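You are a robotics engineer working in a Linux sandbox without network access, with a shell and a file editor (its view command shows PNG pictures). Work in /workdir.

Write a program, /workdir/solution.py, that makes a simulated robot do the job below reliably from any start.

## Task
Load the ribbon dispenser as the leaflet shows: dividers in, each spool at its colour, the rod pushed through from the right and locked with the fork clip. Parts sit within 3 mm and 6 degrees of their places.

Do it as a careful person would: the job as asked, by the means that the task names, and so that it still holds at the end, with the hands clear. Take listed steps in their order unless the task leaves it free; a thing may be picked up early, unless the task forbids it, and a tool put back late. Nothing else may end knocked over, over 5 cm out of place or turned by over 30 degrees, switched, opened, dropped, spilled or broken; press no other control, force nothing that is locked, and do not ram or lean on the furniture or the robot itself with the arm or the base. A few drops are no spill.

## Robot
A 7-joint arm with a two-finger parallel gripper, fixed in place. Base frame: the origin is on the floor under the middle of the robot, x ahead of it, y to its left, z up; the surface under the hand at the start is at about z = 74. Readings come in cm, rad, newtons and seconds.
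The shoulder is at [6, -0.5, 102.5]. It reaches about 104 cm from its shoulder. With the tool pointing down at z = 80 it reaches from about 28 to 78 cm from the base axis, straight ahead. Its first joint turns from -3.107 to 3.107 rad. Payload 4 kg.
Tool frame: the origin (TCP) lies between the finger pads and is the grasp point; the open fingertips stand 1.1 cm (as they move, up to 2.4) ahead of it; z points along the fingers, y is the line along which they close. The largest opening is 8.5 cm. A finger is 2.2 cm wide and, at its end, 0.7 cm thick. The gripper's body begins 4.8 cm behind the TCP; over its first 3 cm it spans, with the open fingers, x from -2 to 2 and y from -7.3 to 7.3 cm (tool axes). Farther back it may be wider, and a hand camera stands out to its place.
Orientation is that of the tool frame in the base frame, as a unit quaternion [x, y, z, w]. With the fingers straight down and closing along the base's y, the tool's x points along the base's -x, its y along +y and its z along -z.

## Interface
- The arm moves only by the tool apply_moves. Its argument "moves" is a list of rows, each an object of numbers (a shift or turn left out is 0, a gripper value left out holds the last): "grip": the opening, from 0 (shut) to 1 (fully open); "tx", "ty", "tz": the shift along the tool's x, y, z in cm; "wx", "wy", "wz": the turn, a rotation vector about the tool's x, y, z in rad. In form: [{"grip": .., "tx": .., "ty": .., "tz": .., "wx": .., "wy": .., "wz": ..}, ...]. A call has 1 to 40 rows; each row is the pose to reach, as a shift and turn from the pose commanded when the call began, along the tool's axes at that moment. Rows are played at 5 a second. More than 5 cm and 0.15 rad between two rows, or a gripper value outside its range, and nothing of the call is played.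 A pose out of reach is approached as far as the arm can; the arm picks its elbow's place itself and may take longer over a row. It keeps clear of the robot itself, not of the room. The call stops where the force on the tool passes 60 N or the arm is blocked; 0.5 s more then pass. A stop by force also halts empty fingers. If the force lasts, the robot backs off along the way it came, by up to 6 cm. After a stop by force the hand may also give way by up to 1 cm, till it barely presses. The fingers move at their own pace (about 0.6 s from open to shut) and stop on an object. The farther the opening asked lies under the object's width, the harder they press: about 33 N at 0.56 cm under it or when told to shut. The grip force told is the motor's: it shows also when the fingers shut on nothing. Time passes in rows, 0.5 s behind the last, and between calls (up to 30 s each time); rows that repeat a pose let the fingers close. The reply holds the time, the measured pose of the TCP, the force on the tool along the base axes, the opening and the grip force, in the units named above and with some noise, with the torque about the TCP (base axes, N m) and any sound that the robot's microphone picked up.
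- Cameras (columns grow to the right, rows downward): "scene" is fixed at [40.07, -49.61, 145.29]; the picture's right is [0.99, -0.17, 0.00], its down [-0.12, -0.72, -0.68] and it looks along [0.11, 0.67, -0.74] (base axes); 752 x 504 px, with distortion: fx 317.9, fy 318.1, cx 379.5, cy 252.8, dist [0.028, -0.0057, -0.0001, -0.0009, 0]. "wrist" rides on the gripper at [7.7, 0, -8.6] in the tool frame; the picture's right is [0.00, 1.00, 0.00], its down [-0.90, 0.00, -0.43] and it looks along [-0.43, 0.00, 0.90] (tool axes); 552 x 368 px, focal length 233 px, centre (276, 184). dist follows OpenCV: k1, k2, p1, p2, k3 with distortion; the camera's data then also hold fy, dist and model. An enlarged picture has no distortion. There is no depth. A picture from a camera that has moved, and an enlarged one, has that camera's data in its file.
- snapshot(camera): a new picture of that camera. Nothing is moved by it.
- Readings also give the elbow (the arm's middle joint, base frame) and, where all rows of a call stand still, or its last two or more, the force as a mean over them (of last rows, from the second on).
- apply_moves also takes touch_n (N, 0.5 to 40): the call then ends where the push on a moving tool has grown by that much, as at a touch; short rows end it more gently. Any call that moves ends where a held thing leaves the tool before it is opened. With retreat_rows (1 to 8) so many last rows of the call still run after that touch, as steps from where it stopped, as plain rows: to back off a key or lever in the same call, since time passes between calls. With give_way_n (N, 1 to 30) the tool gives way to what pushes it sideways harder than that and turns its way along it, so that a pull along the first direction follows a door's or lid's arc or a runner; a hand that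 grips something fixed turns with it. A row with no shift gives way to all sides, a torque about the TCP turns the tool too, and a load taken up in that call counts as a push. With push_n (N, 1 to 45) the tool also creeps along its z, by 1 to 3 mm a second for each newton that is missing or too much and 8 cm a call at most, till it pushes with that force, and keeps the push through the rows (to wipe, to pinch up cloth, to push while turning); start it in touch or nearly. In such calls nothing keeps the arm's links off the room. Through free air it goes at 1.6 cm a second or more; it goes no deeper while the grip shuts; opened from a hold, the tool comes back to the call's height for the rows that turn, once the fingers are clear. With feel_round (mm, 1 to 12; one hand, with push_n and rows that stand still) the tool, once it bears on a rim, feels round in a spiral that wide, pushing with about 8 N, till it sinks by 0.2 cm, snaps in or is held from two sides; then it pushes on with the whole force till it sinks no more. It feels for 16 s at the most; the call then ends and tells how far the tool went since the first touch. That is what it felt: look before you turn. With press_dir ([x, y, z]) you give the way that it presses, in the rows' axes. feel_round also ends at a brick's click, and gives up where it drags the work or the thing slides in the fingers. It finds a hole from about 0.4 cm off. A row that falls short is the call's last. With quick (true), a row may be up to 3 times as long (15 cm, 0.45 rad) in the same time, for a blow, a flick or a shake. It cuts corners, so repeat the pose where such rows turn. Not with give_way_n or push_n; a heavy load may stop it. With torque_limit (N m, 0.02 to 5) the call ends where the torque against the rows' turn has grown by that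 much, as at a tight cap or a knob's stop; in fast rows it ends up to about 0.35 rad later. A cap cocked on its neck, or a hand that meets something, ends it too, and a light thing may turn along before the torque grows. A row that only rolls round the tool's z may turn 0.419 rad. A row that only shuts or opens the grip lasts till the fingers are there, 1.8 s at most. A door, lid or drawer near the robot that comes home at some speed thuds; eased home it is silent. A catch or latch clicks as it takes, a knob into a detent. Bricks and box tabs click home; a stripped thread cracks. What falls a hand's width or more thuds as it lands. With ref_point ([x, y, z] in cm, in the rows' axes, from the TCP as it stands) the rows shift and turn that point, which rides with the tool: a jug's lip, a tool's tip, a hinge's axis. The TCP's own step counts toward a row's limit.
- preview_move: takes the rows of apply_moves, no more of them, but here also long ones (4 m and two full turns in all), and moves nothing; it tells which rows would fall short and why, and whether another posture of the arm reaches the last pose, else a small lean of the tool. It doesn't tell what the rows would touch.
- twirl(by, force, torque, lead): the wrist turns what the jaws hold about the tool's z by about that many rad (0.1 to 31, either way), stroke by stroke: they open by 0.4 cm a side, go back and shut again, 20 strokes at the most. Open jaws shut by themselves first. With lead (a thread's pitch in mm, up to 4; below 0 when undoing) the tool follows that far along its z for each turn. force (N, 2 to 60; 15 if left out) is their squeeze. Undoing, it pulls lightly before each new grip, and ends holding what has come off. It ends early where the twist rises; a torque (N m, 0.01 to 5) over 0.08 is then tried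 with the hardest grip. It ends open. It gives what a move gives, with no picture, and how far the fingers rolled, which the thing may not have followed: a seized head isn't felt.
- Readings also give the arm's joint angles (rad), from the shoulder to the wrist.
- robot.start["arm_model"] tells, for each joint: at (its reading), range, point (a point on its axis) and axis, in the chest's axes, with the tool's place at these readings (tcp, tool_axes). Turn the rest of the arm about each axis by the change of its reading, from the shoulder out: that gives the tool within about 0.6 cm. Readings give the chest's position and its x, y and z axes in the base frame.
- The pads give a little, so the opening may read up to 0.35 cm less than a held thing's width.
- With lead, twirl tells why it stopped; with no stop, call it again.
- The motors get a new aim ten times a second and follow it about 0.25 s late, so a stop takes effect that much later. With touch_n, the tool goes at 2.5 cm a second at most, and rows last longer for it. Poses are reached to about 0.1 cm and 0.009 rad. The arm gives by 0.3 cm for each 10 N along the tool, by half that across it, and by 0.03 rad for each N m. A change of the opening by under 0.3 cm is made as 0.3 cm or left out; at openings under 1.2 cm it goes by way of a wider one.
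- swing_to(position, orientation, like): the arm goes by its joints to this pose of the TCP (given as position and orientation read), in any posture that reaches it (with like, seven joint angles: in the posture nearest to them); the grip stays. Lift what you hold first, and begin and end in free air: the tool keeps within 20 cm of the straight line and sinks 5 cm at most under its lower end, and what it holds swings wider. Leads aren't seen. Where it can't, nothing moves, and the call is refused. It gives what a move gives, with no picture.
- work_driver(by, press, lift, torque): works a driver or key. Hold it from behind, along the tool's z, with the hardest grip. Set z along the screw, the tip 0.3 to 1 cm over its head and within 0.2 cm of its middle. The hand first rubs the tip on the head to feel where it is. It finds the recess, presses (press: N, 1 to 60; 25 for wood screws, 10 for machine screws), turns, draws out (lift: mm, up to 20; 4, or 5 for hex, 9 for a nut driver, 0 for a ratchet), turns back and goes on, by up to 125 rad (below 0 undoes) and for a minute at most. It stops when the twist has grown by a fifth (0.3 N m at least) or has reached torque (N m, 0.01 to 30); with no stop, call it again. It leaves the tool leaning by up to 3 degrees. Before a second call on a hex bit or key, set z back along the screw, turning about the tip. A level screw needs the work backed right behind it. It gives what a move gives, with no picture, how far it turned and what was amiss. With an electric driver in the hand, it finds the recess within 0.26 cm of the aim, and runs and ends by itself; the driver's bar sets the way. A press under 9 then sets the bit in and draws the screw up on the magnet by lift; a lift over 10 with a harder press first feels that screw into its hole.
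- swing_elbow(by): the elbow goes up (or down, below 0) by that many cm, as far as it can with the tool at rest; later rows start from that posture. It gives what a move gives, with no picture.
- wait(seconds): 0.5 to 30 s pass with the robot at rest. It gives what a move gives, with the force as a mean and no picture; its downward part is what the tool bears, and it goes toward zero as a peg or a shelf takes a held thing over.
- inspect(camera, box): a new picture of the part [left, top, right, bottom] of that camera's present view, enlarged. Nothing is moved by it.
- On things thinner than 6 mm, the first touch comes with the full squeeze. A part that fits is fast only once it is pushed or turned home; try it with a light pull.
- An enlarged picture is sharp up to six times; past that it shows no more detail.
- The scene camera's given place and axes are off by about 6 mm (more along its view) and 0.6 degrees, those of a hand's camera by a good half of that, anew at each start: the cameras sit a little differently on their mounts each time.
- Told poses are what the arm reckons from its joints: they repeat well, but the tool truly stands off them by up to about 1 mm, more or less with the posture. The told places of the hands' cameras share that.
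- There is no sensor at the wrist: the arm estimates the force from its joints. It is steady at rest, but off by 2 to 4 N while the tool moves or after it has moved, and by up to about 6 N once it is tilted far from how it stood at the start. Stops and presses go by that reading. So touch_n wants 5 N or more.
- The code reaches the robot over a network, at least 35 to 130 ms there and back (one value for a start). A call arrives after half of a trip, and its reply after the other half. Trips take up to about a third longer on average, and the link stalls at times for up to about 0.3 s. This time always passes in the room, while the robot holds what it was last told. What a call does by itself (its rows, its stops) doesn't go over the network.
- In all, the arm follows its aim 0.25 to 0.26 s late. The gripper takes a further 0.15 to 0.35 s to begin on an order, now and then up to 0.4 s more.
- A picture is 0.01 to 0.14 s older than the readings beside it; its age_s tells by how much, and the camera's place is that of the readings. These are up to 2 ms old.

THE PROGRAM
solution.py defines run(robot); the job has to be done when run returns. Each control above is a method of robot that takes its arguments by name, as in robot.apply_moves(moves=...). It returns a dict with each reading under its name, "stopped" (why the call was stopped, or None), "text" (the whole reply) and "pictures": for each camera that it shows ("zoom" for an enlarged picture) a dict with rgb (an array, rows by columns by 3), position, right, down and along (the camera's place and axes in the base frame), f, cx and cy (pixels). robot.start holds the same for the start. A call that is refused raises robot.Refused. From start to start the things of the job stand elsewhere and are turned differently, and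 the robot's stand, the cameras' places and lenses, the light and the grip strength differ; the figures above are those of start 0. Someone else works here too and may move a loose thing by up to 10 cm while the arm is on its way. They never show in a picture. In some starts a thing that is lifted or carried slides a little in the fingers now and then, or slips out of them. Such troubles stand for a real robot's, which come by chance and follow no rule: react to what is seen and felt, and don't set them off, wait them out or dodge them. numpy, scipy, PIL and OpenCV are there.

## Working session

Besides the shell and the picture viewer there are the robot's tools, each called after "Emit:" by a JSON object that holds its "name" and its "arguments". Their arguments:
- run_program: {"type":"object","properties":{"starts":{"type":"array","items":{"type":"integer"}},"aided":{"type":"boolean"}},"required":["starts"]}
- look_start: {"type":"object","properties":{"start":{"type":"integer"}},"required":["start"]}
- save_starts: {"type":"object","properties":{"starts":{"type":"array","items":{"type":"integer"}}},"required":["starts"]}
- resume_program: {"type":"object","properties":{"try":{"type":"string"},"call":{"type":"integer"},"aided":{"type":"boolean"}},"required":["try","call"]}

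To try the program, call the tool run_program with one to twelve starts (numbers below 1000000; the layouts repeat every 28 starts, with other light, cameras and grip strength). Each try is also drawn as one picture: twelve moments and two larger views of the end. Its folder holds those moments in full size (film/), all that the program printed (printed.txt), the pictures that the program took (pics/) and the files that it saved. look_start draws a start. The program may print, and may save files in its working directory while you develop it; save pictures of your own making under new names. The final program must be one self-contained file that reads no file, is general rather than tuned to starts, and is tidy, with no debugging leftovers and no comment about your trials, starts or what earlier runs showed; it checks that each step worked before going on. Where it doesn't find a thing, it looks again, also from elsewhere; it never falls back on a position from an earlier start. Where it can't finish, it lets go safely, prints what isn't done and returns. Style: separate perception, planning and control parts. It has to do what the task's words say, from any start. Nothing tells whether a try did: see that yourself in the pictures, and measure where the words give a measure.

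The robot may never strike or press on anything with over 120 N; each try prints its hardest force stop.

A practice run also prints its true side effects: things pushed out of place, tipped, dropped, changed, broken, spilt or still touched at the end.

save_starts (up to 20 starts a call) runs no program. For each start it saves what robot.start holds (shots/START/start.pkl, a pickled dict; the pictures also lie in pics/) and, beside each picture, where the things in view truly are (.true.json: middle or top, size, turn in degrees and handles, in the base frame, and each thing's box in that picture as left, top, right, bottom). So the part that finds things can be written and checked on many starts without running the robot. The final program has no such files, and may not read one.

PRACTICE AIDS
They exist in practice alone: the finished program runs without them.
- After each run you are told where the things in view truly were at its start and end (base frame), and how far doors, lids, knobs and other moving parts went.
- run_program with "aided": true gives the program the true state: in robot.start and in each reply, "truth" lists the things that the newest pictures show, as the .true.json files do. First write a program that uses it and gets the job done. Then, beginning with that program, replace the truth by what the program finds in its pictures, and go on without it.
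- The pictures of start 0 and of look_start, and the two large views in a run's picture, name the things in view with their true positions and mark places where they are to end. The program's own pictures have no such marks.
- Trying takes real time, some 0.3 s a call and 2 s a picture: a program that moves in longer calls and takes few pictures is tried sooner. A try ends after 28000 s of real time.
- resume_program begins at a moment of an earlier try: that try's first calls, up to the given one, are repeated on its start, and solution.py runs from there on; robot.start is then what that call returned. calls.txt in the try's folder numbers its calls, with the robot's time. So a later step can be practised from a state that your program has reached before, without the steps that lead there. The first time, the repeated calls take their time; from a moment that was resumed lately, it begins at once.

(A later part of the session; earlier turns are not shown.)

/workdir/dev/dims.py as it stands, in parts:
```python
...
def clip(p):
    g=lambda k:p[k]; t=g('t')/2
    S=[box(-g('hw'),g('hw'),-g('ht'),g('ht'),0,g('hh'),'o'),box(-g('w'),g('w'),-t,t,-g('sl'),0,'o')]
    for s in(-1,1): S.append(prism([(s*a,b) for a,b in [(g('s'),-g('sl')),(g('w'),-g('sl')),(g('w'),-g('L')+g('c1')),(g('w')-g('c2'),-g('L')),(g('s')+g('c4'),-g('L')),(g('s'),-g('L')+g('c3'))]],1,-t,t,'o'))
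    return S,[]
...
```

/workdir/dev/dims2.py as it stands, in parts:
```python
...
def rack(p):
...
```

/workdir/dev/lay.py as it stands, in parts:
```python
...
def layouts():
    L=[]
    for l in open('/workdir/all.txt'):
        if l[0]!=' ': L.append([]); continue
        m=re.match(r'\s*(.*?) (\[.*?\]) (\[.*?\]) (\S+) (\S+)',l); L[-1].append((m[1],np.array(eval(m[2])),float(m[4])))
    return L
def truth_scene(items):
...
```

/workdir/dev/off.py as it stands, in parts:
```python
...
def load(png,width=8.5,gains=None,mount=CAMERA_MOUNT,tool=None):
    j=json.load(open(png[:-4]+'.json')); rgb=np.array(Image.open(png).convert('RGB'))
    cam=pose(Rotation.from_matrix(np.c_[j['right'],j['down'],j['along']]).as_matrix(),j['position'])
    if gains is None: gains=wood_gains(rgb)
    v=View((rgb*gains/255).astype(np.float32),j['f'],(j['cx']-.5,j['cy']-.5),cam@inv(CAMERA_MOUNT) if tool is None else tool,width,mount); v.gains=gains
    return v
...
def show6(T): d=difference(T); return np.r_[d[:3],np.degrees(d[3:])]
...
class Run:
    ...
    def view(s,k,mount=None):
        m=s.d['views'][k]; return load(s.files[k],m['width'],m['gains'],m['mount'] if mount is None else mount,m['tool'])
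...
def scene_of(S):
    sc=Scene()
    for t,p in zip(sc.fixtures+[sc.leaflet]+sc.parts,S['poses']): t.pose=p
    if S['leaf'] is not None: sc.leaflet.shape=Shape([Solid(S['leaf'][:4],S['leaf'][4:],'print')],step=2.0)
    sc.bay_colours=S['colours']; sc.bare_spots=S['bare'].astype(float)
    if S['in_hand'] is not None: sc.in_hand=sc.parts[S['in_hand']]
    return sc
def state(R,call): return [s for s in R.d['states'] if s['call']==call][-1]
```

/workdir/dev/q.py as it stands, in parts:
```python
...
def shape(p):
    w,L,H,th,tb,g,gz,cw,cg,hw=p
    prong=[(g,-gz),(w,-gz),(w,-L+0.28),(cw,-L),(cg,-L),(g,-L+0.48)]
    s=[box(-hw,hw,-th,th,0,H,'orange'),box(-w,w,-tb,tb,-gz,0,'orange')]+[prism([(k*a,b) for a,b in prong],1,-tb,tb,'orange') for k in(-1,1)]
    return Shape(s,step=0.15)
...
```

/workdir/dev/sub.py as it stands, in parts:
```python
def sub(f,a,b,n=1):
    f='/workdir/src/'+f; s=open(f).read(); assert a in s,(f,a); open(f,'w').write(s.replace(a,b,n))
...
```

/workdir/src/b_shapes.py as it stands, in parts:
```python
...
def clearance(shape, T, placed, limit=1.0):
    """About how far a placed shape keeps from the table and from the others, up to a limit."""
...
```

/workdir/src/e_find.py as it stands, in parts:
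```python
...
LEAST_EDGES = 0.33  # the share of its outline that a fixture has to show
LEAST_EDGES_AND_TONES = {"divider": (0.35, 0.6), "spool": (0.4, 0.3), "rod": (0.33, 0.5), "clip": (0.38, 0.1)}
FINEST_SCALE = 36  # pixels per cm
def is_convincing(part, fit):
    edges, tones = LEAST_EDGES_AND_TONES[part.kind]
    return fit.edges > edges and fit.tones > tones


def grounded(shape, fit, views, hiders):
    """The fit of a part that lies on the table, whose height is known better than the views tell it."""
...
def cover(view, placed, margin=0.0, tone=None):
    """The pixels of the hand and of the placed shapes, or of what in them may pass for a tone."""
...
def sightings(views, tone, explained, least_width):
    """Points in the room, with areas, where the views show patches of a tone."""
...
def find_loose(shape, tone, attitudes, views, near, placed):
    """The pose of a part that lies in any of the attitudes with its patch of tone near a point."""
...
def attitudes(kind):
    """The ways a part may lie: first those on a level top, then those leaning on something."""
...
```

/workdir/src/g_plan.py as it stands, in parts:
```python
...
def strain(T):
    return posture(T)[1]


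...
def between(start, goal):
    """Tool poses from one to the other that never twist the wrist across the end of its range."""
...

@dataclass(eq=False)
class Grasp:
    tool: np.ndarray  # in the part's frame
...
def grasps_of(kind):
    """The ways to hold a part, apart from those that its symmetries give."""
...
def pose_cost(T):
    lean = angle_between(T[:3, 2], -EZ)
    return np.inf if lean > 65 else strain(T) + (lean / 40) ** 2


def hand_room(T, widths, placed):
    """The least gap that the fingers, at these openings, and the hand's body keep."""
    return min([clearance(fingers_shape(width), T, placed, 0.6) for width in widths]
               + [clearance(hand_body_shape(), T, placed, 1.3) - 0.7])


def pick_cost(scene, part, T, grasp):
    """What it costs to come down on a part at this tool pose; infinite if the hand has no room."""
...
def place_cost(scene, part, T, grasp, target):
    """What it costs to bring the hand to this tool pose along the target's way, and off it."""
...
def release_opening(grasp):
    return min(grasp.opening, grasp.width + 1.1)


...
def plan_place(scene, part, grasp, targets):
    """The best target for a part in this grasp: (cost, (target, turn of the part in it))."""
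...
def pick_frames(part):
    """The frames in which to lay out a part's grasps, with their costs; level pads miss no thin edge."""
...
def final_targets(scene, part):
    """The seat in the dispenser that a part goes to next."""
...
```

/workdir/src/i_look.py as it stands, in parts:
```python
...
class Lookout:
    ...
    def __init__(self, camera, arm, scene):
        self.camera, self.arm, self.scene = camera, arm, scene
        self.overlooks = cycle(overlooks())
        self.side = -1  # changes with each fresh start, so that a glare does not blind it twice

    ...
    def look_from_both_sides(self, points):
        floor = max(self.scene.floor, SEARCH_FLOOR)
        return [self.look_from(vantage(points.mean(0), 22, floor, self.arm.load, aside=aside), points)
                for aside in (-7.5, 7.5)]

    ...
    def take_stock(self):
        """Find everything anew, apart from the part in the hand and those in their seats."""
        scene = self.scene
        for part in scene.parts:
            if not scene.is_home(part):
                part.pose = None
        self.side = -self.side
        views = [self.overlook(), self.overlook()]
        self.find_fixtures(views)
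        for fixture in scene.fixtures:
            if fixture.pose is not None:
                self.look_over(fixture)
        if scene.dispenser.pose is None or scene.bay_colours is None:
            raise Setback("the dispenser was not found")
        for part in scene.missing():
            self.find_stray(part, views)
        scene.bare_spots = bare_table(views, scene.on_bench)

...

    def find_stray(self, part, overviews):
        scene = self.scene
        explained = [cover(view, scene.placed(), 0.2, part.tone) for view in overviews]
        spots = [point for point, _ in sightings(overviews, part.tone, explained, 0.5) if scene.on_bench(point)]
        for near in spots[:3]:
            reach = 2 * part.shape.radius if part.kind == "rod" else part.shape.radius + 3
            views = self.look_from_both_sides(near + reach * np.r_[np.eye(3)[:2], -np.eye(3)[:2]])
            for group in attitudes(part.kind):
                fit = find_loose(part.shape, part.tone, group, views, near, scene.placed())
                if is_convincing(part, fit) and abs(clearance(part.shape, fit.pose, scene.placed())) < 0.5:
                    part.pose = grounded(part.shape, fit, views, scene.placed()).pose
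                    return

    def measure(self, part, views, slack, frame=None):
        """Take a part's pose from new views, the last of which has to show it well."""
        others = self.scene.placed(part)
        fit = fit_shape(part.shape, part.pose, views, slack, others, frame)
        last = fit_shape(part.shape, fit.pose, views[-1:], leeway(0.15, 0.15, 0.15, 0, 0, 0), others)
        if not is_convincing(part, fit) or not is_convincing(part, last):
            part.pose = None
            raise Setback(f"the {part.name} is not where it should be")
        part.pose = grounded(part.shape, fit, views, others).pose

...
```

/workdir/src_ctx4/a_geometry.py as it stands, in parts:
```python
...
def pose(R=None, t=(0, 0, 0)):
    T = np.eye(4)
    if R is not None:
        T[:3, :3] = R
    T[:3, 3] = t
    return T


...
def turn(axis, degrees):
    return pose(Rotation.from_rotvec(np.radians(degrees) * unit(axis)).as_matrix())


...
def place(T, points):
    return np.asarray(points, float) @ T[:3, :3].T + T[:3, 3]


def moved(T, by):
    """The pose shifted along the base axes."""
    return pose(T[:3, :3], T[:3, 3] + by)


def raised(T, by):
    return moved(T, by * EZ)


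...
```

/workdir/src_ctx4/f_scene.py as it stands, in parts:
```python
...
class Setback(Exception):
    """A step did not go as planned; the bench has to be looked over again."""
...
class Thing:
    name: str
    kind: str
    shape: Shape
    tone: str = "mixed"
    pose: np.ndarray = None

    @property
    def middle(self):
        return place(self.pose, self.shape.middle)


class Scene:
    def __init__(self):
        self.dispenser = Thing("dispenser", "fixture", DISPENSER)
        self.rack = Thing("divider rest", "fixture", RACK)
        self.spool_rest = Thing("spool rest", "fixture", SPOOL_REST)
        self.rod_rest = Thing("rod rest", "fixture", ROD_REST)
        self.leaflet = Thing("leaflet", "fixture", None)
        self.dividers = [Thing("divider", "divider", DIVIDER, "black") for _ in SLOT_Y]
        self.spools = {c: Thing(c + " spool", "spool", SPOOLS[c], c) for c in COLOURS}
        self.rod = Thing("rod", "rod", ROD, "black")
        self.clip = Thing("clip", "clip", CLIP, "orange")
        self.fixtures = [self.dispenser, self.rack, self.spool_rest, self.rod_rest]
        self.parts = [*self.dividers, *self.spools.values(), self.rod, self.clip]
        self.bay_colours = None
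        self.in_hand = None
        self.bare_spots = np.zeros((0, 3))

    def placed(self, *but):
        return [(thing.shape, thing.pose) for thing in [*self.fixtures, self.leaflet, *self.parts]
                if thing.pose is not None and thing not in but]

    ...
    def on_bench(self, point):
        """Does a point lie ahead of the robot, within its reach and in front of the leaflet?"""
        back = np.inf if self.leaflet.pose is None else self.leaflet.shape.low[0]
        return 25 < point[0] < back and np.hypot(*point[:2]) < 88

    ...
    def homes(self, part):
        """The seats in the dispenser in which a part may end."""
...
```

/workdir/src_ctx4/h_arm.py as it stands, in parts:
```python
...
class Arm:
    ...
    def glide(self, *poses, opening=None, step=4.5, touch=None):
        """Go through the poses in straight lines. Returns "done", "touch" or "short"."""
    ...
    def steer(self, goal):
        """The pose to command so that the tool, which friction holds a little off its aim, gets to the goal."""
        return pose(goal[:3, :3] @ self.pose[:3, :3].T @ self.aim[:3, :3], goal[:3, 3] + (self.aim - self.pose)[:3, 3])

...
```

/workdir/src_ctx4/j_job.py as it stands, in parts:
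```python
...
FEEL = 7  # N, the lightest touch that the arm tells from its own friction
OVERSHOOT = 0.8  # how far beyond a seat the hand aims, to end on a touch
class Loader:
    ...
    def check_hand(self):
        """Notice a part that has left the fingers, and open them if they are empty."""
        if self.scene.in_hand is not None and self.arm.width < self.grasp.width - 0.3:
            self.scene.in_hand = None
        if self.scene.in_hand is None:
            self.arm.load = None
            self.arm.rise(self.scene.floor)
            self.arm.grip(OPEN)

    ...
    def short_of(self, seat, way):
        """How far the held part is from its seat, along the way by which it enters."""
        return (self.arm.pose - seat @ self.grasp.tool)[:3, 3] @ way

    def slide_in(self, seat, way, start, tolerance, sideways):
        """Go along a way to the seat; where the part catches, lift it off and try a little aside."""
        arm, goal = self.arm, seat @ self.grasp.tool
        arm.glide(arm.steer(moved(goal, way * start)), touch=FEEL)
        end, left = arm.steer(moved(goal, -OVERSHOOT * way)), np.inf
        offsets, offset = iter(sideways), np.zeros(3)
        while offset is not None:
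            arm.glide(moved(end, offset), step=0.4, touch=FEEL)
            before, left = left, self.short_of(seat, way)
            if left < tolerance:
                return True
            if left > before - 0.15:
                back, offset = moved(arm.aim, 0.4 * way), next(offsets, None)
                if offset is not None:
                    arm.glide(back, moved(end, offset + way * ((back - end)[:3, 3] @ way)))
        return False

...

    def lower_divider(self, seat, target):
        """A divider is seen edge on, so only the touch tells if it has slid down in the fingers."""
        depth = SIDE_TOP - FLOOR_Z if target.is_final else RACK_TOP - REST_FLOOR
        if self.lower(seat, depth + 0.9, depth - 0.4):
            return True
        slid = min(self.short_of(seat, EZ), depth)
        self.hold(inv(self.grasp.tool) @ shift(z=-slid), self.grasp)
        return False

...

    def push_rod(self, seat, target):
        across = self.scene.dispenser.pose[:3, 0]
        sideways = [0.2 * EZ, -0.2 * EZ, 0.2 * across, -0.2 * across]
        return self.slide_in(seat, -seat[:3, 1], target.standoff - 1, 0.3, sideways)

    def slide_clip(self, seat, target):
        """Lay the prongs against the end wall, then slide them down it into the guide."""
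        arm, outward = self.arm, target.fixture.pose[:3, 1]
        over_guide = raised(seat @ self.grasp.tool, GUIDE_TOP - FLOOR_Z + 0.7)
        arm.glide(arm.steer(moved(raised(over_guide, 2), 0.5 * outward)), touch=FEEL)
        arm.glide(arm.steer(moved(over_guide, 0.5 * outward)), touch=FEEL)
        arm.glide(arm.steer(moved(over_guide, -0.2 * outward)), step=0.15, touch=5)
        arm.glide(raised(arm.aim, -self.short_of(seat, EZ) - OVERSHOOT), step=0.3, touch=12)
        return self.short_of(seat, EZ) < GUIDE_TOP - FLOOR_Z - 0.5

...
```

View /workdir/pics/m1.png

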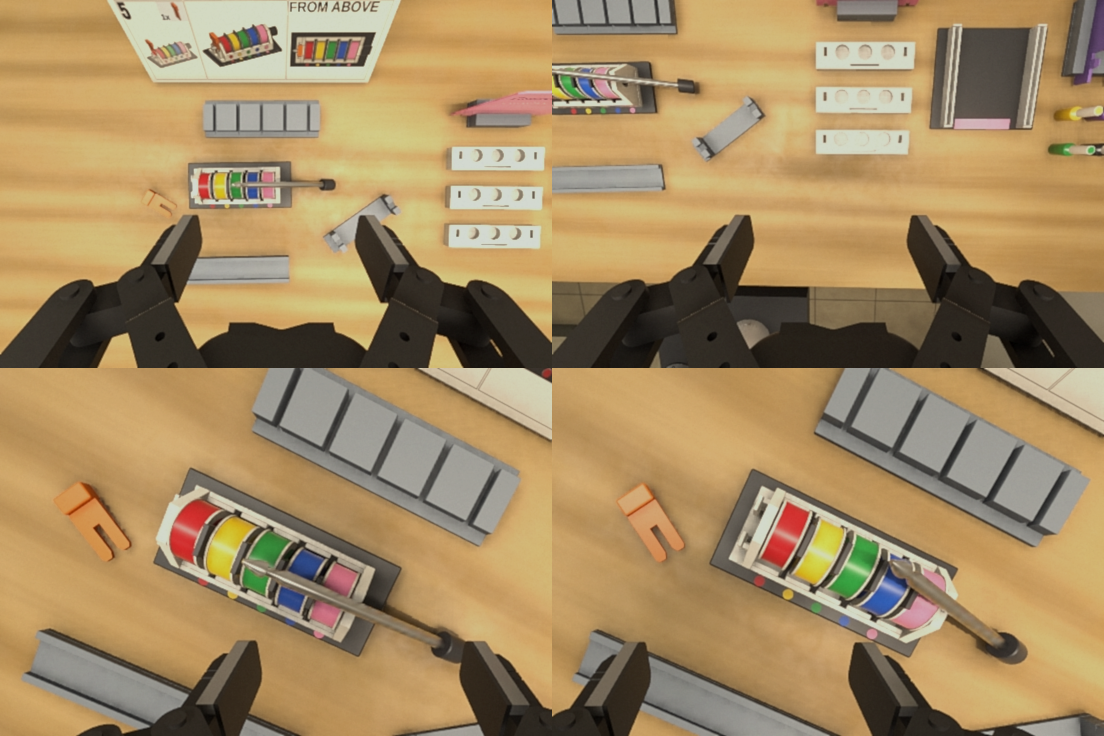

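```bash
cd /workdir; cat > /tmp/a.py <<'E'
exec(open('/workdir/dev/off.py').read())
M=pickle.load(open('dev/mounts.pkl','rb')); print(list(M)[:30])
R=Run('018_start18')
fs=[(n,f['views']) for n,f in enumerate(R.d['fits']) if f['who']=='find_fixture']
pairs=sorted({tuple(v) for n,v in fs})
sc=scene_of(state(R,747))
for pr in pairs[:1]+pairs[-4:]:
    vs=[R.view(k) for k in pr]
    for part in (sc.rod,sc.clip):
        explained=[cover(v,sc.placed(sc.rod,sc.clip),0.2,part.tone) for v in vs]
        print(pr,part.name,[(p.round().astype(int).tolist(),round(a,1)) for p,a in sightings(vs,part.tone,explained,0.5) if sc.on_bench(p)])
E
python3 /tmp/a.py
```

```text
['018_start33', '018_start12', '018_start27', '018_start18', '016_start20', '016_start26', '016_start5', '016_start27', '015_start2', '015_start7', '015_start5']
(0, 1) rod [([62, -46, 76], np.float64(176.8)), ([73, 20, 76], np.float64(84.5)), ([28, -11, 74], np.float64(62.3)), ([61, -37, 76], np.float64(33.1)), ([60, 14, 75], np.float64(19.0)), ([57, -37, 74], np.float64(17.9)), ([29, 10, 74], np.float64(12.8)), ([71, -22, 75], np.float64(12.5)), ([44, 33, 78], np.float64(12.4)), ([43, 21, 78], np.float64(11.3)), ([43, 26, 76], np.float64(8.6)), ([57, -6, 77], np.float64(7.1)), ([43, 16, 74], np.float64(6.0)), ([49, 5, 75], np.float64(4.9)), ([28, -32, 74], np.float64(4.1)), ([43, 37, 77], np.float64(3.3)), ([38, -51, 74], np.float64(1.6)), ([49, -32, 74], np.float64(1.4)), ([38, 29, 74], np.float64(1.0)), ([71, -26, 75], np.float64(0.9)), ([51, -27, 74], np.float64(0.5)), ([35, -5, 83], np.float64(0.5)), ([77, -33, 74], np.float64(0.3)), ([63, 32, 74], np.float64(0.3)), ([72, -19, 75], np.float64(0.2)), ([34, 30, 74], np.float64(0.1)), ([56, 32, 75], np.float64(0.1))]
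(0, 1) clip [([56, 41, 74], np.float64(19.9)), ([75, -36, 76], np.float64(3.8)), ([73, -33, 75], np.float64(2.0)), ([43, 24, 75], np.float64(1.5)), ([73, -16, 74], np.float64(0.9)), ([74, -28, 80], np.float64(0.3)), ([55, 28, 74], np.float64(0.2))]
(267, 268) rod [([62, -46, 74], np.float64(139.2)), ([61, -38, 74], np.float64(34.5)), ([70, 22, 75], np.float64(23.8)), ([56, -3, 75], np.float64(6.0)), ([60, 8, 75], np.float64(5.7)), ([72, 25, 77], np.float64(3.9)), ([72, 29, 77], np.float64(3.7)), ([72, 12, 76], np.float64(3.0)), ([48, 6, 74], np.float64(2.9)), ([72, 16, 78], np.float64(2.8)), ([72, -19, 74], np.float64(1.9)), ([58, 22, 74], np.float64(0.8)), ([63, 22, 74], np.float64(0.4)), ([61, 27, 74], np.float64(0.2)), ([58, 25, 74], np.float64(0.2)), ([35, 79, 74], np.float64(0.2)), ([56, 18, 74], np.float64(0.2)), ([77, -37, 74], np.float64(0.1))]
(267, 268) clip [([57, 43, 74], np.float64(5.3)), ([55, 39, 75], np.float64(3.9)), ([75, -37, 74], np.float64(3.4)), ([76, -18, 74], np.float64(2.8)), ([76, -34, 74], np.float64(0.2)), ([55, 31, 74], np.float64(0.2))]
(285, 286) rod [([62, -47, 74], np.float64(193.3)), ([70, 16, 81], np.float64(36.4)), ([61, -38, 74], np.float64(35.3)), ([71, 22, 75], np.float64(33.5)), ([71, -23, 75], np.float64(16.6)), ([60, 8, 75], np.float64(5.3)), ([54, -37, 74], np.float64(2.8)), ([56, -4, 74], np.float64(2.8)), ([61, 18, 74], np.float64(1.0)), ([77, -33, 74], np.float64(0.5)), ([77, -37, 74], np.float64(0.5)), ([58, -17, 75], np.float64(0.3)), ([32, 10, 74], np.float64(0.2)), ([48, 5, 74], np.float64(0.1)), ([32, -32, 74], np.float64(0.1))]
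(285, 286) clip [([56, 41, 75], np.float64(23.1)), ([76, -38, 75], np.float64(0.9)), ([73, -33, 75], np.float64(0.8)), ([73, -16, 75], np.float64(0.5)), ([74, -29, 79], np.float64(0.3)), ([55, 31, 75], np.float64(0.1)), ([53, 39, 75], np.float64(0.1)), ([57, 35, 75], np.float64(0.1))]
(303, 304) rod [([62, -47, 74], np.float64(225.6)), ([70, 18, 77], np.float64(36.5)), ([62, -38, 74], np.float64(34.3)), ([71, -24, 75], np.float64(10.4)), ([60, 9, 75], np.float64(5.8)), ([49, 6, 75], np.float64(3.5)), ([72, -20, 74], np.float64(3.2)), ([71, 29, 79], np.float64(2.9)), ([71, 25, 82], np.float64(2.1)), ([72, 21, 76], np.float64(2.0)), ([56, -3, 75], np.float64(1.7)), ([73, 12, 77], np.float64(1.3)), ([49, -68, 74], np.float64(1.3)), ([75, -20, 75], np.float64(0.8)), ([60, 20, 74], np.float64(0.3)), ([57, 34, 74], np.float64(0.2)), ([45, 16, 74], np.float64(0.1)), ([41, 15, 74], np.float64(0.1))]
(303, 304) clip [([73, -16, 75], np.float64(1.8)), ([57, 43, 75], np.float64(1.6)), ([77, -26, 74], np.float64(0.9)), ([73, -32, 75], np.float64(0.8)), ([53, 39, 74], np.float64(0.6)), ([55, 31, 74], np.float64(0.1))]
(323, 324) rod [([62, -46, 74], np.float64(137.2)), ([61, -38, 74], np.float64(38.5)), ([71, 24, 76], np.float64(21.1)), ([56, -3, 75], np.float64(6.3)), ([60, 8, 75], np.float64(5.6)), ([71, -22, 74], np.float64(5.6)), ([72, 12, 76], np.float64(3.8)), ([49, 6, 74], np.float64(3.6)), ([60, 18, 74], np.float64(2.5)), ([58, 25, 74], np.float64(1.0)), ([62, 23, 76], np.float64(0.8)), ([58, 22, 74], np.float64(0.6)), ([61, 26, 75], np.float64(0.4)), ([77, -37, 74], np.float64(0.3)), ([70, 14, 75], np.float64(0.2)), ([32, 22, 74], np.float64(0.2)), ([77, -41, 74], np.float64(0.1)), ([58, -32, 74], np.float64(0.1)), ([32, -19, 74], np.float64(0.1))]
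(323, 324) clip [([56, 42, 75], np.float64(21.4)), ([76, -19, 74], np.float64(0.5)), ([76, -38, 74], np.float64(0.3)), ([73, -16, 74], np.float64(0.2)), ([76, -34, 74], np.float64(0.1))]
```

```bash
cd /workdir; ls runs | tr '\n' ' '; echo; grep -h "measure rod\|find_seated rod\|measure_held rod" runs/01[5-8]*/log.txt | awk '{print $1=="find_seated"?$1:$2, $(NF-2), $(NF-1), $NF}' | sort | uniq -c | awk '{printf "%s %s %s %s x%s; ", $2,$3,$4,$5,$1}'
```

```text
003_start1 004_start1 005_start1 006_start1 007_start0 007_start1 007_start12 008_start1 009_start1 010_start1 011_start1 012_start2 012_start3 012_start4 012_start5 012_start6 012_start7 012_start8 012_start9 013_start1 014_start1 015_start0 015_start2 015_start5 015_start7 016_start20 016_start26 016_start27 016_start5 017_start5 018_start12 018_start18 018_start27 018_start33 019_start33 
find_seated e0.10 t0.31 s0.09 x1; find_seated e0.10 t0.65 s0.03 x1; find_seated e0.11 t0.50 s0.59 x1; find_seated e0.11 t0.51 s0.58 x1; find_seated e0.13 t0.43 s0.60 x1; find_seated e0.13 t0.50 s0.57 x2; find_seated e0.14 t0.44 s0.59 x1; find_seated e0.18 t0.31 s1.00 x2; find_seated e0.47 t0.47 s1.00 x2; find_seated e0.47 t0.48 s1.00 x1; find_seated e0.48 t0.43 s1.00 x2; find_seated e0.48 t0.45 s1.00 x2; find_seated e0.48 t0.48 s1.00 x6; find_seated e0.48 t0.49 s1.00 x1; find_seated e0.48 t0.50 s1.00 x1; find_seated e0.49 t0.50 s1.00 x1; find_seated e0.50 t0.42 s0.99 x1; find_seated e0.50 t0.43 s0.99 x1; find_seated e0.50 t0.93 s0.87 x1; find_seated e0.52 t0.40 s0.96 x2; find_seated e0.53 t0.39 s0.94 x2; find_seated e0.53 t0.41 s0.94 x2; find_seated e0.53 t0.42 s0.93 x1; find_seated e0.54 t0.41 s0.93 x1; find_seated e0.57 t0.91 s0.96 x1; find_seated e0.58 t0.84 s0.97 x1; find_seated e0.62 t0.91 s0.51 x1; find_seated e0.62 t0.92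 s0.51 x1; find_seated e0.66 t0.91 s0.81 x1; find_seated e0.68 t0.85 s1.00 x1; find_seated e0.69 t0.83 s1.00 x1; find_seated e0.69 t0.91 s0.51 x1; find_seated e0.70 t0.82 s1.00 x1; find_seated e0.70 t0.93 s0.73 x1; find_seated e0.72 t0.80 s1.00 x1; find_seated e0.72 t0.81 s1.00 x1; find_seated e0.73 t0.82 s1.00 x2; find_seated e0.74 t0.83 s1.00 x1; find_seated e0.75 t0.80 s1.00 x1; find_seated e0.75 t0.83 s1.00 x2; find_seated e0.75 t0.87 s1.00 x1; find_seated e0.76 t0.90 s1.00 x1; find_seated e0.77 t0.89 s1.00 x2; find_seated e0.77 t0.90 s1.00 x1; measure e0.19 t0.03 s0.74 x1; measure e0.37 t0.67 s0.98 x1; measure e0.42 t0.65 s0.68 x1; measure e0.46 t0.96 s1.00 x1; measure e0.47 t0.74 s0.97 x1; measure e0.48 t0.94 s1.00 x1; measure e0.48 t1.00 s1.00 x1; measure e0.52 t0.95 s1.00 x2; measure e0.52 t0.98 s1.00 x1; measure e0.53 t0.93 s1.00 x1; measure e0.54 t0.99 s1.00 x1; measure e0.56 t0.96 s0.83 x1; measure e0.56 t0.99 s1.00 x1; measure e0.57 t0.90 s0.81 x1; measure e0.57 t0.98 s1.00 x1; measure e0.58 t0.84 s1.00 x1; measure e0.58 t0.99 s1.00 x1; measure e0.60 t0.82 s0.81 x1; measure e0.61 t0.82 s1.00 x1; measure e0.62 t0.86 s1.00 x1; measure e0.64 t0.93 s1.00 x1; measure e0.64 t0.94 s1.00 x1; measure e0.65 t0.85 s1.00 x1; measure e0.66 t0.95 s1.00 x1; measure e0.68 t0.86 s1.00 x1; measure e0.68 t0.94 s1.00 x2; measure e0.70 t0.92 s1.00 x1; measure e0.71 t0.83 s1.00 x1; measure e0.71 t0.91 s1.00 x1; measure e0.73 t0.95 s1.00 x1; measure e0.73 t0.96 s1.00 x1; measure e0.75 t0.94 s1.00 x1; measure e0.75 t0.95 s1.00 x1; measure e0.75 t0.96 s1.00 x1; measure e0.76 t0.83 s1.00 x1; measure e0.76 t0.94 s1.00 x1; measure e0.77 t0.91 s1.00 x1; measure e0.77 t0.93 s1.00 x1; measure e0.78 t0.81 s1.00 x1; measure e0.78 t0.96 s1.00 x1; measure e0.83 t0.92 s1.00 x1; measure_held e0.53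 t0.98 s0.50 x1; measure_held e0.58 t0.97 s0.50 x1; measure_held e0.58 t0.98 s0.50 x1; measure_held e0.61 t0.95 s0.50 x1; measure_held e0.62 t0.96 s0.50 x1; measure_held e0.64 t0.97 s1.00 x1; measure_held e0.64 t0.99 s1.00 x1; measure_held e0.65 t0.97 s0.50 x1; measure_held e0.65 t0.99 s1.00 x1; measure_held e0.66 t0.97 s0.50 x1; measure_held e0.67 t0.98 s0.50 x1; measure_held e0.70 t0.98 s0.50 x1; measure_held e0.71 t0.96 s0.50 x1; measure_held e0.71 t1.00 s1.00 x1; measure_held e0.72 t0.96 s1.00 x1; measure_held e0.73 t0.96 s0.50 x2; measure_held e0.73 t1.00 s1.00 x1; measure_held e0.74 t0.96 s0.50 x1; measure_held e0.74 t0.98 s0.50 x1; measure_held e0.75 t0.97 s0.50 x1; measure_held e0.78 t0.99 s1.00 x1; measure_held e0.79 t0.99 s1.00 x1; measure_held e0.81 t0.96 s0.50 x1; measure_held e0.83 t0.99 s1.00 x1; measure_held e0.84 t0.98 s0.50 x1; measure_held e0.85 t1.00 s1.00 x1; measure_held e0.86 t1.00 s1.00 x1; measure_held e0.89 t0.96 s1.00 x1; 
```

```bash
cd /workdir; cat > /tmp/e.py <<'E'
exec(open('dev/sub.py').read())
sub('e_find.py','"rod": (0.33, 0.5)','"rod": (0.35, 0.7)')
sub('f_scene.py','''        self.bare_spots = np.zeros((0, 3))
''','''        self.bare_spots = np.zeros((0, 3))
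        self.last_seen = {}  # by a part's name, where such a part was lost or found loose
''')
sub('f_scene.py','''    @property
    def floor(self):''','''    def lose(self, part, near):
        part.pose, self.last_seen[part.name] = None, near

    @property
    def floor(self):''')
sub('g_plan.py','''@dataclass(eq=False)
class Grasp:''','''def search_order(patches, last_seen, searched):
    """The places of (place, area) patches: first those of a part's size, near by and not yet searched."""
    def doubt(patch):
        near, area = patch
        return (abs(np.log(area / 8)) + np.linalg.norm((near - last_seen)[:2]) / 10
                + sum(np.linalg.norm((near - spot)[:2]) < 4 for spot in searched))

    return [near for near, _ in sorted(patches, key=doubt)]


@dataclass(eq=False)
class Grasp:''')
between('i_look.py','    def find_stray(','    def measure(self','''    def find_stray(self, part, overviews):
        """Look closely at the patches of a part's tone that nothing known explains."""
        scene, searched = self.scene, self.searched.setdefault(part.tone, [])
        explained = [cover(view, scene.placed(), 0.2, part.tone) for view in overviews]
        patches = [patch for patch in sightings(overviews, part.tone, explained, 0.5) if scene.on_bench(patch[0])]
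        for near in search_order(patches, scene.last_seen.get(part.name, scene.dispenser.middle), searched)[:3]:
            reach = 2 * part.shape.radius if part.kind == "rod" else part.shape.radius + 3
            views = self.look_from_both_sides(near + reach * np.r_[np.eye(3)[:2], -np.eye(3)[:2]])
            for group in attitudes(part.kind):
                fit = find_loose(part.shape, part.tone, group, views, near, scene.placed())
                if is_convincing(part, fit) and abs(clearance(part.shape, fit.pose, scene.placed())) < 0.5:
                    part.pose = grounded(part.shape, fit, views, scene.placed()).pose
                    scene.last_seen[part.name] = near
                    return
            searched.append(near)

''')
sub('i_look.py','''        self.side = -1  # changes''','''        self.searched = {}  # by tone, the places looked at in vain
        self.side = -1  # changes''')
sub('i_look.py','''            part.pose = None
            raise Setback(f"the {part.name} is not where it should be")''','''            self.scene.lose(part, part.middle)
            raise Setback(f"the {part.name} is not where it should be")''')
sub('j_job.py','''            self.scene.in_hand = None
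        if self.scene.in_hand is None:''','''            self.scene.lose(self.scene.in_hand, self.arm.pose[:3, 3])
            self.scene.in_hand = None
        if self.scene.in_hand is None:''')
between('j_job.py','    def slide_in(','    def lower_divider(','''    def go_along(self, seat, way, short, **manner):
        """Take the held part by touch to so far short of its seat."""
        return self.arm.glide(self.arm.steer(moved(seat @ self.grasp.tool, way * short)), touch=FEEL, **manner)

    def slide_in(self, seat, way, tolerance, sideways, overshoot=OVERSHOOT, headway=0.15):
        """Go along a way to the seat; where the part catches, lift it off and try a little aside."""
        arm = self.arm
        end, left = arm.steer(moved(seat @ self.grasp.tool, -overshoot * way)), np.inf
        offsets, offset = iter(sideways), np.zeros(3)
        while offset is not None:
            arm.glide(moved(end, offset), step=0.4, touch=FEEL)
            before, left = left, self.short_of(seat, way)
            if left < tolerance:
                return True
            if left > before - headway:
                back, offset = moved(arm.aim, 0.4 * way), next(offsets, None)
                if offset is not None:
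                    arm.glide(back, moved(end, offset + way * ((back - end)[:3, 3] @ way)))
        return False

    def lower(self, seat, start, tolerance):
        across, along = seat[:3, 0], seat[:3, 1]
        sideways = [along * y for y in (0.15, -0.15, 0.3, -0.3)] + [across * x for x in (0.3, -0.3)]
        self.go_along(seat, EZ, start)
        return self.slide_in(seat, EZ, tolerance, sideways)

''')
between('j_job.py','    def push_rod(','    def slide_clip(','''    def push_rod(self, seat, target):
        """Ease the tip into the first hole, then push on; the dispenser is too light for groping at its wall."""
        way = -seat[:3, 1]
        self.go_along(seat, way, ROD_LENGTH + 0.5)
        self.go_along(seat, way, ROD_LENGTH - 2, step=0.2)
        if self.short_of(seat, way) > ROD_LENGTH - 1.3:
            return False
        return self.slide_in(seat, way, 0.3, [0.25 * EZ, -0.25 * EZ], overshoot=0.5, headway=0.7)

''')
E
python3 /tmp/e.py && python3 mk.py && cat dev/lay.py | head -60
```

```text
exec(open('/workdir/dev/off.py').read())
def layouts():
    L=[]
    for l in open('/workdir/all.txt'):
        if l[0]!=' ': L.append([]); continue
        m=re.match(r'\s*(.*?) (\[.*?\]) (\[.*?\]) (\S+) (\S+)',l); L[-1].append((m[1],np.array(eval(m[2])),float(m[4])))
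    return L
def truth_scene(items):
    sc=Scene(); sc.bay_colours=list(COLOURS); dv=[(p,a) for n,p,a in items if n=='black divider']
    for n,p,a in items:
        if 'dispenser' in n:
            R=turn(EZ,a+90); sc.dispenser.pose=shift(*(p[:2]-R[:2,1]*.25),74)@R
        if n.endswith('ribbon spool'): sc.spools[n.split()[0]].pose=shift(*p)@turn(EZ,a)
        if n=='spool rest': sc.spool_rest.pose=shift(p[0],p[1],74)@turn(EZ,a+90)
        if 'clip' in n: T=turn(EZ,a+90)@turn(EX,85.5); sc.clip.pose=moved(T,np.r_[p[:2],74.46]-place(T,CLIP.middle))
        if n=='spindle rod': T=turn(EZ,a); sc.rod.pose=moved(T,p-place(T,ROD.middle)); sc.rod_rest.pose=shift(*place(sc.rod.pose,(0,8.5,0))[:2],74)@T
    for d,(p,a) in zip(sc.dividers,dv): d.pose=shift(p[0],p[1],74.57)@turn(EZ,a+90)
    R=turn(EZ,dv[0][1]+90); top=max(dv,key=lambda d:d[0][1])[0]; sc.rack.pose=shift(*(top[:2]-R[:2,1]*4.5),74)@R
    x=sc.rack.pose[0,3]+5.3; y=sc.dispenser.pose[1,3]
    sc.leaflet.shape=Shape([prism(np.array([(-0.5, 0), (20, 0), (20, 32), (15, 32)])+(x,74),1,y-24,y+24,'print')],step=2.0); sc.leaflet.pose=np.eye(4)
    sc.bare_spots=np.array([p for p in product(range(25,90),range(int(y)-30,int(y)+35),[74.]) if sc.on_bench(p)])
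    return sc
def play(sc,verbose=False):
    out=[]
    for _ in range(30):
        if sc.is_done(): break
        part=next_part(sc); pl=plan_part(sc,part)
        if pl is None: out.append('!'+part.name); break
        part.pose=None; sc.in_hand=part; tg=plan_put(sc,part,pl.grasp,0); T=tg.pose@pl.grasp.tool
        d=(inv(sc.dispenser.pose)@T)
        if verbose or part.kind in('clip','rod') or not tg.is_final or pl.grasp.cost>.6:
            out.append('%s c%.1f L%.0f s%.1f>%s'%(part.kind[:3],pl.grasp.cost,angle_between(pl.pick[:3,2],-EZ),strain(pl.pick),'table' if not tg.is_final else '%s%.0f%s s%.1f'%('out' if d[1,2]<0 else 'in',angle_between(T[:3,2],-EZ),'u' if T[2,0]>0 else 'd',strain(T))))
        part.pose=tg.pose; sc.in_hand=None
    return out
if __name__=='__main__':
    L=layouts()
    for k in map(int,sys.argv[1:]): print(k,' | '.join(play(truth_scene(L[k]))),flush=True)
```

```bash
cd /workdir; (timeout 550 python3 dev/lay.py $(seq 0 2 27) > /tmp/l0.txt 2>&1 &  timeout 550 python3 dev/lay.py $(seq 1 2 27) > /tmp/l1.txt 2>&1; wait); sort -n /tmp/l0.txt /tmp/l1.txt
```

```text
0 rod c0.0 L21 s0.0>in36d s0.0 | cli c0.0 L40 s0.6>out45d s0.0
1 rod c0.0 L21 s0.0>in23d s0.0 | cli c0.0 L40 s0.6>out45d s0.0
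2 !rod
3 rod c0.0 L23 s0.1>in23d s0.0 | cli c0.0 L40 s0.7>out45d s0.0
4 rod c0.0 L21 s0.0>in36d s0.0 | cli c0.0 L40 s0.2>out45d s0.0
5 rod c0.0 L21 s0.0>in29d s0.0 | cli c4.0 L5 s0.0>table | cli c0.0 L40 s0.1>out45u s0.2
6 rod c0.0 L21 s0.0>in21d s0.0 | cli c0.0 L40 s0.3>out45d s0.1
7 rod c0.0 L21 s0.0>in23d s0.0 | cli c1.5 L10 s0.1>table | cli c0.5 L40 s0.2>in45u s0.1
8 rod c0.0 L21 s0.0>in23d s0.0 | cli c1.5 L10 s0.0>table | cli c0.8 L45 s0.6>in40d s0.0
9 rod c0.0 L21 s0.0>in36d s0.0 | cli c0.0 L40 s0.1>out45d s0.0
10 rod c0.0 L21 s0.0>in23d s0.0 | cli c1.5 L10 s0.1>table | cli c0.0 L40 s0.2>out45u s0.2
11 rod c0.0 L21 s0.0>in29d s0.0 | cli c1.5 L10 s0.0>table | cli c0.0 L40 s0.6>out45d s0.0
12 rod c0.0 L21 s0.0>in21d s0.0 | cli c1.5 L10 s0.1>table | cli c0.2 L45 s0.6>out40d s0.4
13 rod c0.0 L21 s0.0>in21d s0.0 | cli c0.0 L40 s0.6>out45d s0.0
14 rod c0.0 L21 s0.0>in29d s0.0 | cli c0.0 L40 s0.6>out45d s0.0
15 rod c0.0 L21 s0.0>in23d s0.0 | cli c1.2 L25 s0.1>out60u s0.3
16 rod c0.0 L23 s0.3>in23d s0.0 | cli c0.8 L25 s0.1>out60u s0.4
17 rod c0.0 L21 s0.0>in21d s0.0 | cli c1.5 L10 s0.0>table | cli c0.8 L45 s0.6>in40d s0.0
18 rod c0.0 L21 s0.0>in21d s0.0 | cli c2.2 L5 s0.9>table | cli c0.8 L45 s0.6>in40d s0.0
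19 rod c0.0 L23 s0.1>in21d s0.0 | cli c0.2 L45 s0.6>out40d s0.1
20 rod c0.0 L21 s0.0>in29d s0.0 | cli c4.0 L5 s0.1>table | cli c0.0 L40 s0.6>out45d s0.0
21 rod c0.0 L23 s0.0>in21d s0.0 | cli c0.5 L40 s0.4>in45u s0.2
22 rod c2.6 L0 s0.1>table | rod c0.0 L19 s0.0>in29d s0.0 | cli c0.0 L40 s0.6>out45d s0.0
23 rod c0.0 L21 s0.0>in21d s0.0 | cli c2.2 L5 s0.1>table | cli c0.8 L45 s0.6>in40d s0.0
24 rod c0.0 L23 s0.0>in21d s0.0 | cli c1.5 L10 s0.2>table | cli c0.0 L40 s0.2>out45u s0.2
25 rod c0.0 L21 s0.0>in29d s0.0 | cli c0.0 L40 s0.0>out45d s0.0
26 rod c0.0 L21 s0.0>in23d s0.0 | cli c4.0 L5 s0.2>table | cli c0.2 L45 s0.6>out40d s0.0
27 rod c0.0 L21 s0.0>in21d s0.0 | cli c4.0 L5 s0.0>table | cli c0.5 L40 s0.1>in45u s0.1
```

```bash
cd /workdir; cat > /tmp/a.py <<'E'
import sys; sys.argv=['x']
exec(open('/workdir/dev/lay.py').read())
L=layouts()
for k in (2,22):
    sc=truth_scene(L[k])
    for p,T in zip(sc.dividers,sc.homes(sc.dividers[0])): p.pose=T
    for p in sc.spools.values(): p.pose=sc.homes(p)[0]
    print(k,'disp',show6(sc.dispenser.pose),'rod',show6(sc.rod.pose),'rest',show6(sc.rod_rest.pose),'clip',sc.clip.middle,'srest',show6(sc.spool_rest.pose),'rack',show6(sc.rack.pose))
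    g=grasps_of('rod')[0]; tg=final_targets(sc,sc.rod)
    print(' place',plan_place(sc,sc.rod,g,tg)[0])
    for roll in range(-40,41,10):
        T=tg[0].pose@turn(EY,roll)@g.tool; far=moved(T,tg[0].way*tg[0].standoff); o=sc.placed(sc.rod)
        P=pick_frames(sc.rod)[0][0]@turn(EY,roll)@g.tool
        print('  ',roll,'place %.2f room %.2f %.2f mid %.2f far %.2f'%(place_cost(sc,sc.rod,T,g,tg[0]),hand_room(T,[g.width,release_opening(g)],o),hand_room(moved(T,tg[0].way*1.5),[3.46],o),hand_room((T+far)/2,[3.46],o),hand_room(far,[3.46],o)),'pick %.2f %.2f'%(pose_cost(P),pick_cost(sc,sc.rod,P,g)))
E
python3 /tmp/a.py
```

```text
Traceback (most recent call last):
  File "/tmp/a.py", line 8, in <module>
    print(k,'disp',show6(sc.dispenser.pose),'rod',show6(sc.rod.pose),'rest',show6(sc.rod_rest.pose),'clip',sc.clip.middle,'srest',show6(sc.spool_rest.pose),'rack',show6(sc.rack.pose))
                                                                                                                                  ~~~~~^^^^^^^^^^^^^^^^^^^^
  File "<string>", line 25, in show6
  File "<string>", line 53, in difference
TypeError: 'NoneType' object is not subscriptable
```

```bash
cd /workdir; sed -i "s/,'srest',show6(sc.spool_rest.pose)//" /tmp/a.py; python3 /tmp/a.py
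```

```text
2 disp [66.24 -7.75 74.    0.    0.   10.  ] rod [ 56.84 -38.55  76.5    0.     0.   -37.  ] rest [ 61.95 -31.77  74.     0.     0.   -37.  ] clip [69.7  13.4  74.46] rack [78.02 -2.4  74.    0.    0.   -1.  ]
 place inf
   -40 place inf room 0.33 0.60 mid -0.27 far 0.60 pick 1.77 1.01
   -30 place inf room 0.36 0.60 mid 0.01 far 0.60 pick 0.84 0.75
   -20 place inf room 0.35 0.60 mid 0.08 far 0.60 pick 0.51 0.61
   -10 place inf room 0.36 0.60 mid 0.13 far 0.60 pick 0.34 0.00
   0 place inf room 0.35 0.60 mid 0.45 far 0.60 pick 0.28 0.00
   10 place inf room 0.33 0.60 mid 0.60 far 0.60 pick 0.64 0.00
   20 place inf room 0.38 0.60 mid 0.60 far 0.60 pick inf inf
   30 place inf room 0.33 0.60 mid 0.60 far 0.60 pick inf inf
   40 place inf room 0.35 0.60 mid -0.11 far 0.60 pick inf inf
22 disp [ 62.37 -17.55  74.     0.     0.    -8.  ] rod [ 63.64 -46.25  76.5    0.     0.    27.  ] rest [ 59.78 -38.68  74.     0.     0.    27.  ] clip [63.    3.3  74.46] rack [ 73.6 -12.   74.    0.    0.    0. ]
 place 1.164024068592365
   -40 place 0.54 room 0.33 0.60 mid 0.60 far 0.60 pick inf inf
   -30 place 0.49 room 0.36 0.60 mid 0.60 far 0.60 pick inf inf
   -20 place 0.65 room 0.35 0.60 mid 0.60 far 0.60 pick inf inf
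   -10 place inf room 0.36 0.60 mid 0.60 far 0.60 pick inf inf
   0 place inf room 0.35 0.60 mid 0.60 far 0.60 pick inf inf
   10 place inf room 0.33 0.60 mid 0.60 far 0.50 pick inf inf
   20 place inf room 0.38 0.60 mid 0.60 far 0.32 pick inf inf
   30 place inf room 0.33 0.60 mid 0.60 far 0.17 pick inf inf
   40 place inf room 0.35 0.60 mid 0.60 far 0.05 pick inf inf
```

```bash
cd /workdir; cat > /tmp/a.py <<'E'
import sys; sys.argv=['x']
exec(open('/workdir/dev/lay.py').read())
L=layouts()
for k in range(28):
    sc=truth_scene(L[k])
    g=grasps_of('rod')[0]; tg=final_targets(sc,sc.rod); out=[]
    for roll in range(-50,21,10):
        T=tg[0].pose@turn(EY,roll)@g.tool; far=moved(T,tg[0].way*tg[0].standoff)
        sp=[np.linalg.norm(place(U,(0,0,-HAND_LENGTH))-SHOULDER) for U in (far,raised(far,6))]
        out.append('%.1f/%.1f'%(sp[1],strain(raised(far,6))))
    print(k,show6(sc.dispenser.pose)[[0,1,5]],' '.join(out))
E
python3 /tmp/a.py
```

```text
0 [65.82 -8.65  4.  ] 63.5/0.0 65.9/0.0 68.9/0.2 72.4/inf 76.1/inf 80.1/inf 84.0/inf 87.9/inf
1 [61.58 -6.15 -4.  ] 53.0/0.0 55.6/0.0 58.9/0.0 62.7/0.0 66.8/0.0 71.0/0.5 75.2/inf 79.2/inf
2 [66.24 -7.75 10.  ] 67.4/0.1 69.6/0.2 72.4/inf 75.6/inf 79.2/inf 82.9/inf 86.7/inf 90.3/inf
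3 [59.92 -5.05  4.  ] 57.1/0.0 59.4/0.0 62.3/0.0 65.7/0.0 69.4/0.2 73.3/inf 77.2/inf 81.0/inf
4 [ 59.79 -17.75  -3.  ] 62.9/0.0 65.1/0.0 67.8/0.1 71.0/0.4 74.6/inf 78.3/inf 82.0/inf 85.7/inf
5 [61.6  -8.65  0.  ] 58.1/0.0 60.5/0.0 63.5/0.0 67.0/0.0 70.8/0.4 74.7/inf 78.7/inf 82.6/inf
6 [62.58  1.25 -5.  ] 46.9/0.1 49.9/0.0 53.5/0.0 57.7/0.0 62.1/0.0 66.6/0.0 71.1/0.7 75.4/inf
7 [66.77 -2.15 -7.  ] 50.6/0.1 53.7/0.0 57.4/0.0 61.7/0.0 66.1/0.0 70.7/0.4 75.3/inf 79.6/inf
8 [66.47  2.05 -7.  ] 47.3/0.2 50.5/0.0 54.4/0.0 58.8/0.0 63.4/0.0 68.1/0.1 72.7/inf 77.2/inf
9 [61.45 -7.54 12.  ] 65.6/0.0 67.6/0.1 70.1/0.3 73.1/inf 76.4/inf 79.9/inf 83.4/inf 86.9/inf
10 [60.9  -8.65 -1.  ] 57.0/0.0 59.4/0.0 62.4/0.0 65.9/0.0 69.7/0.2 73.7/inf 77.7/inf 81.6/inf
11 [ 60.51 -10.45   2.  ] 60.5/0.0 62.7/0.0 65.5/0.0 68.8/0.1 72.4/inf 76.1/inf 79.9/inf 83.7/inf
12 [  60.4   -14.15 -179.  ] 81.8/inf 78.4/inf 74.5/inf 70.3/0.7 65.9/0.0 61.2/0.0 56.4/0.0 51.7/0.0
13 [60.59  1.65 -2.  ] 47.7/0.1 50.5/0.0 53.9/0.0 57.9/0.0 62.2/0.0 66.6/0.0 70.9/0.6 75.1/inf
14 [63.2  -9.45  0.  ] 59.7/0.0 62.1/0.0 65.1/0.0 68.6/0.1 72.5/inf 76.5/inf 80.5/inf 84.4/inf
15 [60.12  4.35  5.  ] 50.6/0.0 53.3/0.0 56.6/0.0 60.4/0.0 64.5/0.0 68.7/0.1 72.9/inf 77.0/inf
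16 [61.48 -4.35 -5.  ] 50.7/0.0 53.4/0.0 56.8/0.0 60.7/0.0 64.9/0.0 69.2/0.2 73.4/inf 77.6/inf
17 [59.98 12.95 -4.  ] 37.4/0.5 40.7/0.1 44.8/0.0 49.4/0.0 54.2/0.0 59.0/0.0 63.8/0.0 68.3/0.2
18 [59.2  22.85  1.  ] 35.0/0.7 38.6/0.3 43.0/0.0 47.8/0.0 52.8/0.0 57.8/0.0 62.7/0.0 67.4/0.1
19 [61.77  3.45 -6.  ] 43.9/0.2 47.0/0.0 50.7/0.0 55.0/0.0 59.5/0.0 64.1/0.0 68.7/0.1 73.1/inf
20 [64.4  -9.15  1.  ] 60.9/0.0 63.3/0.0 66.3/0.0 69.9/0.3 73.7/inf 77.7/inf 81.7/inf 85.6/inf
21 [  61.55   -6.16 -168.  ] 80.1/inf 76.7/inf 72.8/inf 68.5/0.3 64.0/0.0 59.3/0.0 54.4/0.0 49.7/0.0
22 [ 62.37 -17.55  -8.  ] 60.3/0.0 62.7/0.0 65.8/0.0 69.4/0.2 73.2/inf 77.3/inf 81.3/inf 85.2/inf
23 [62.92 16.45  5.  ] 44.8/0.2 48.0/0.0 52.0/0.0 56.4/0.0 61.1/0.0 65.9/0.0 70.5/0.5 75.0/inf
24 [61.37 -2.65 -8.  ] 47.0/0.1 49.8/0.0 53.4/0.0 57.5/0.0 61.8/0.0 66.3/0.0 70.7/0.6 75.0/inf
25 [  59.49   13.05 -177.  ] 92.9/inf 89.9/inf 86.6/inf 83.0/inf 79.2/inf 75.4/inf 71.6/0.6 67.9/0.1
26 [62.42  9.85  5.  ] 48.4/0.1 51.4/0.0 55.0/0.0 59.1/0.0 63.5/0.0 68.0/0.1 72.5/inf 76.8/inf
27 [64.87  4.95 -6.  ] 44.9/0.2 48.1/0.0 52.0/0.0 56.4/0.0 61.1/0.0 65.8/0.0 70.5/0.5 75.0/inf
```

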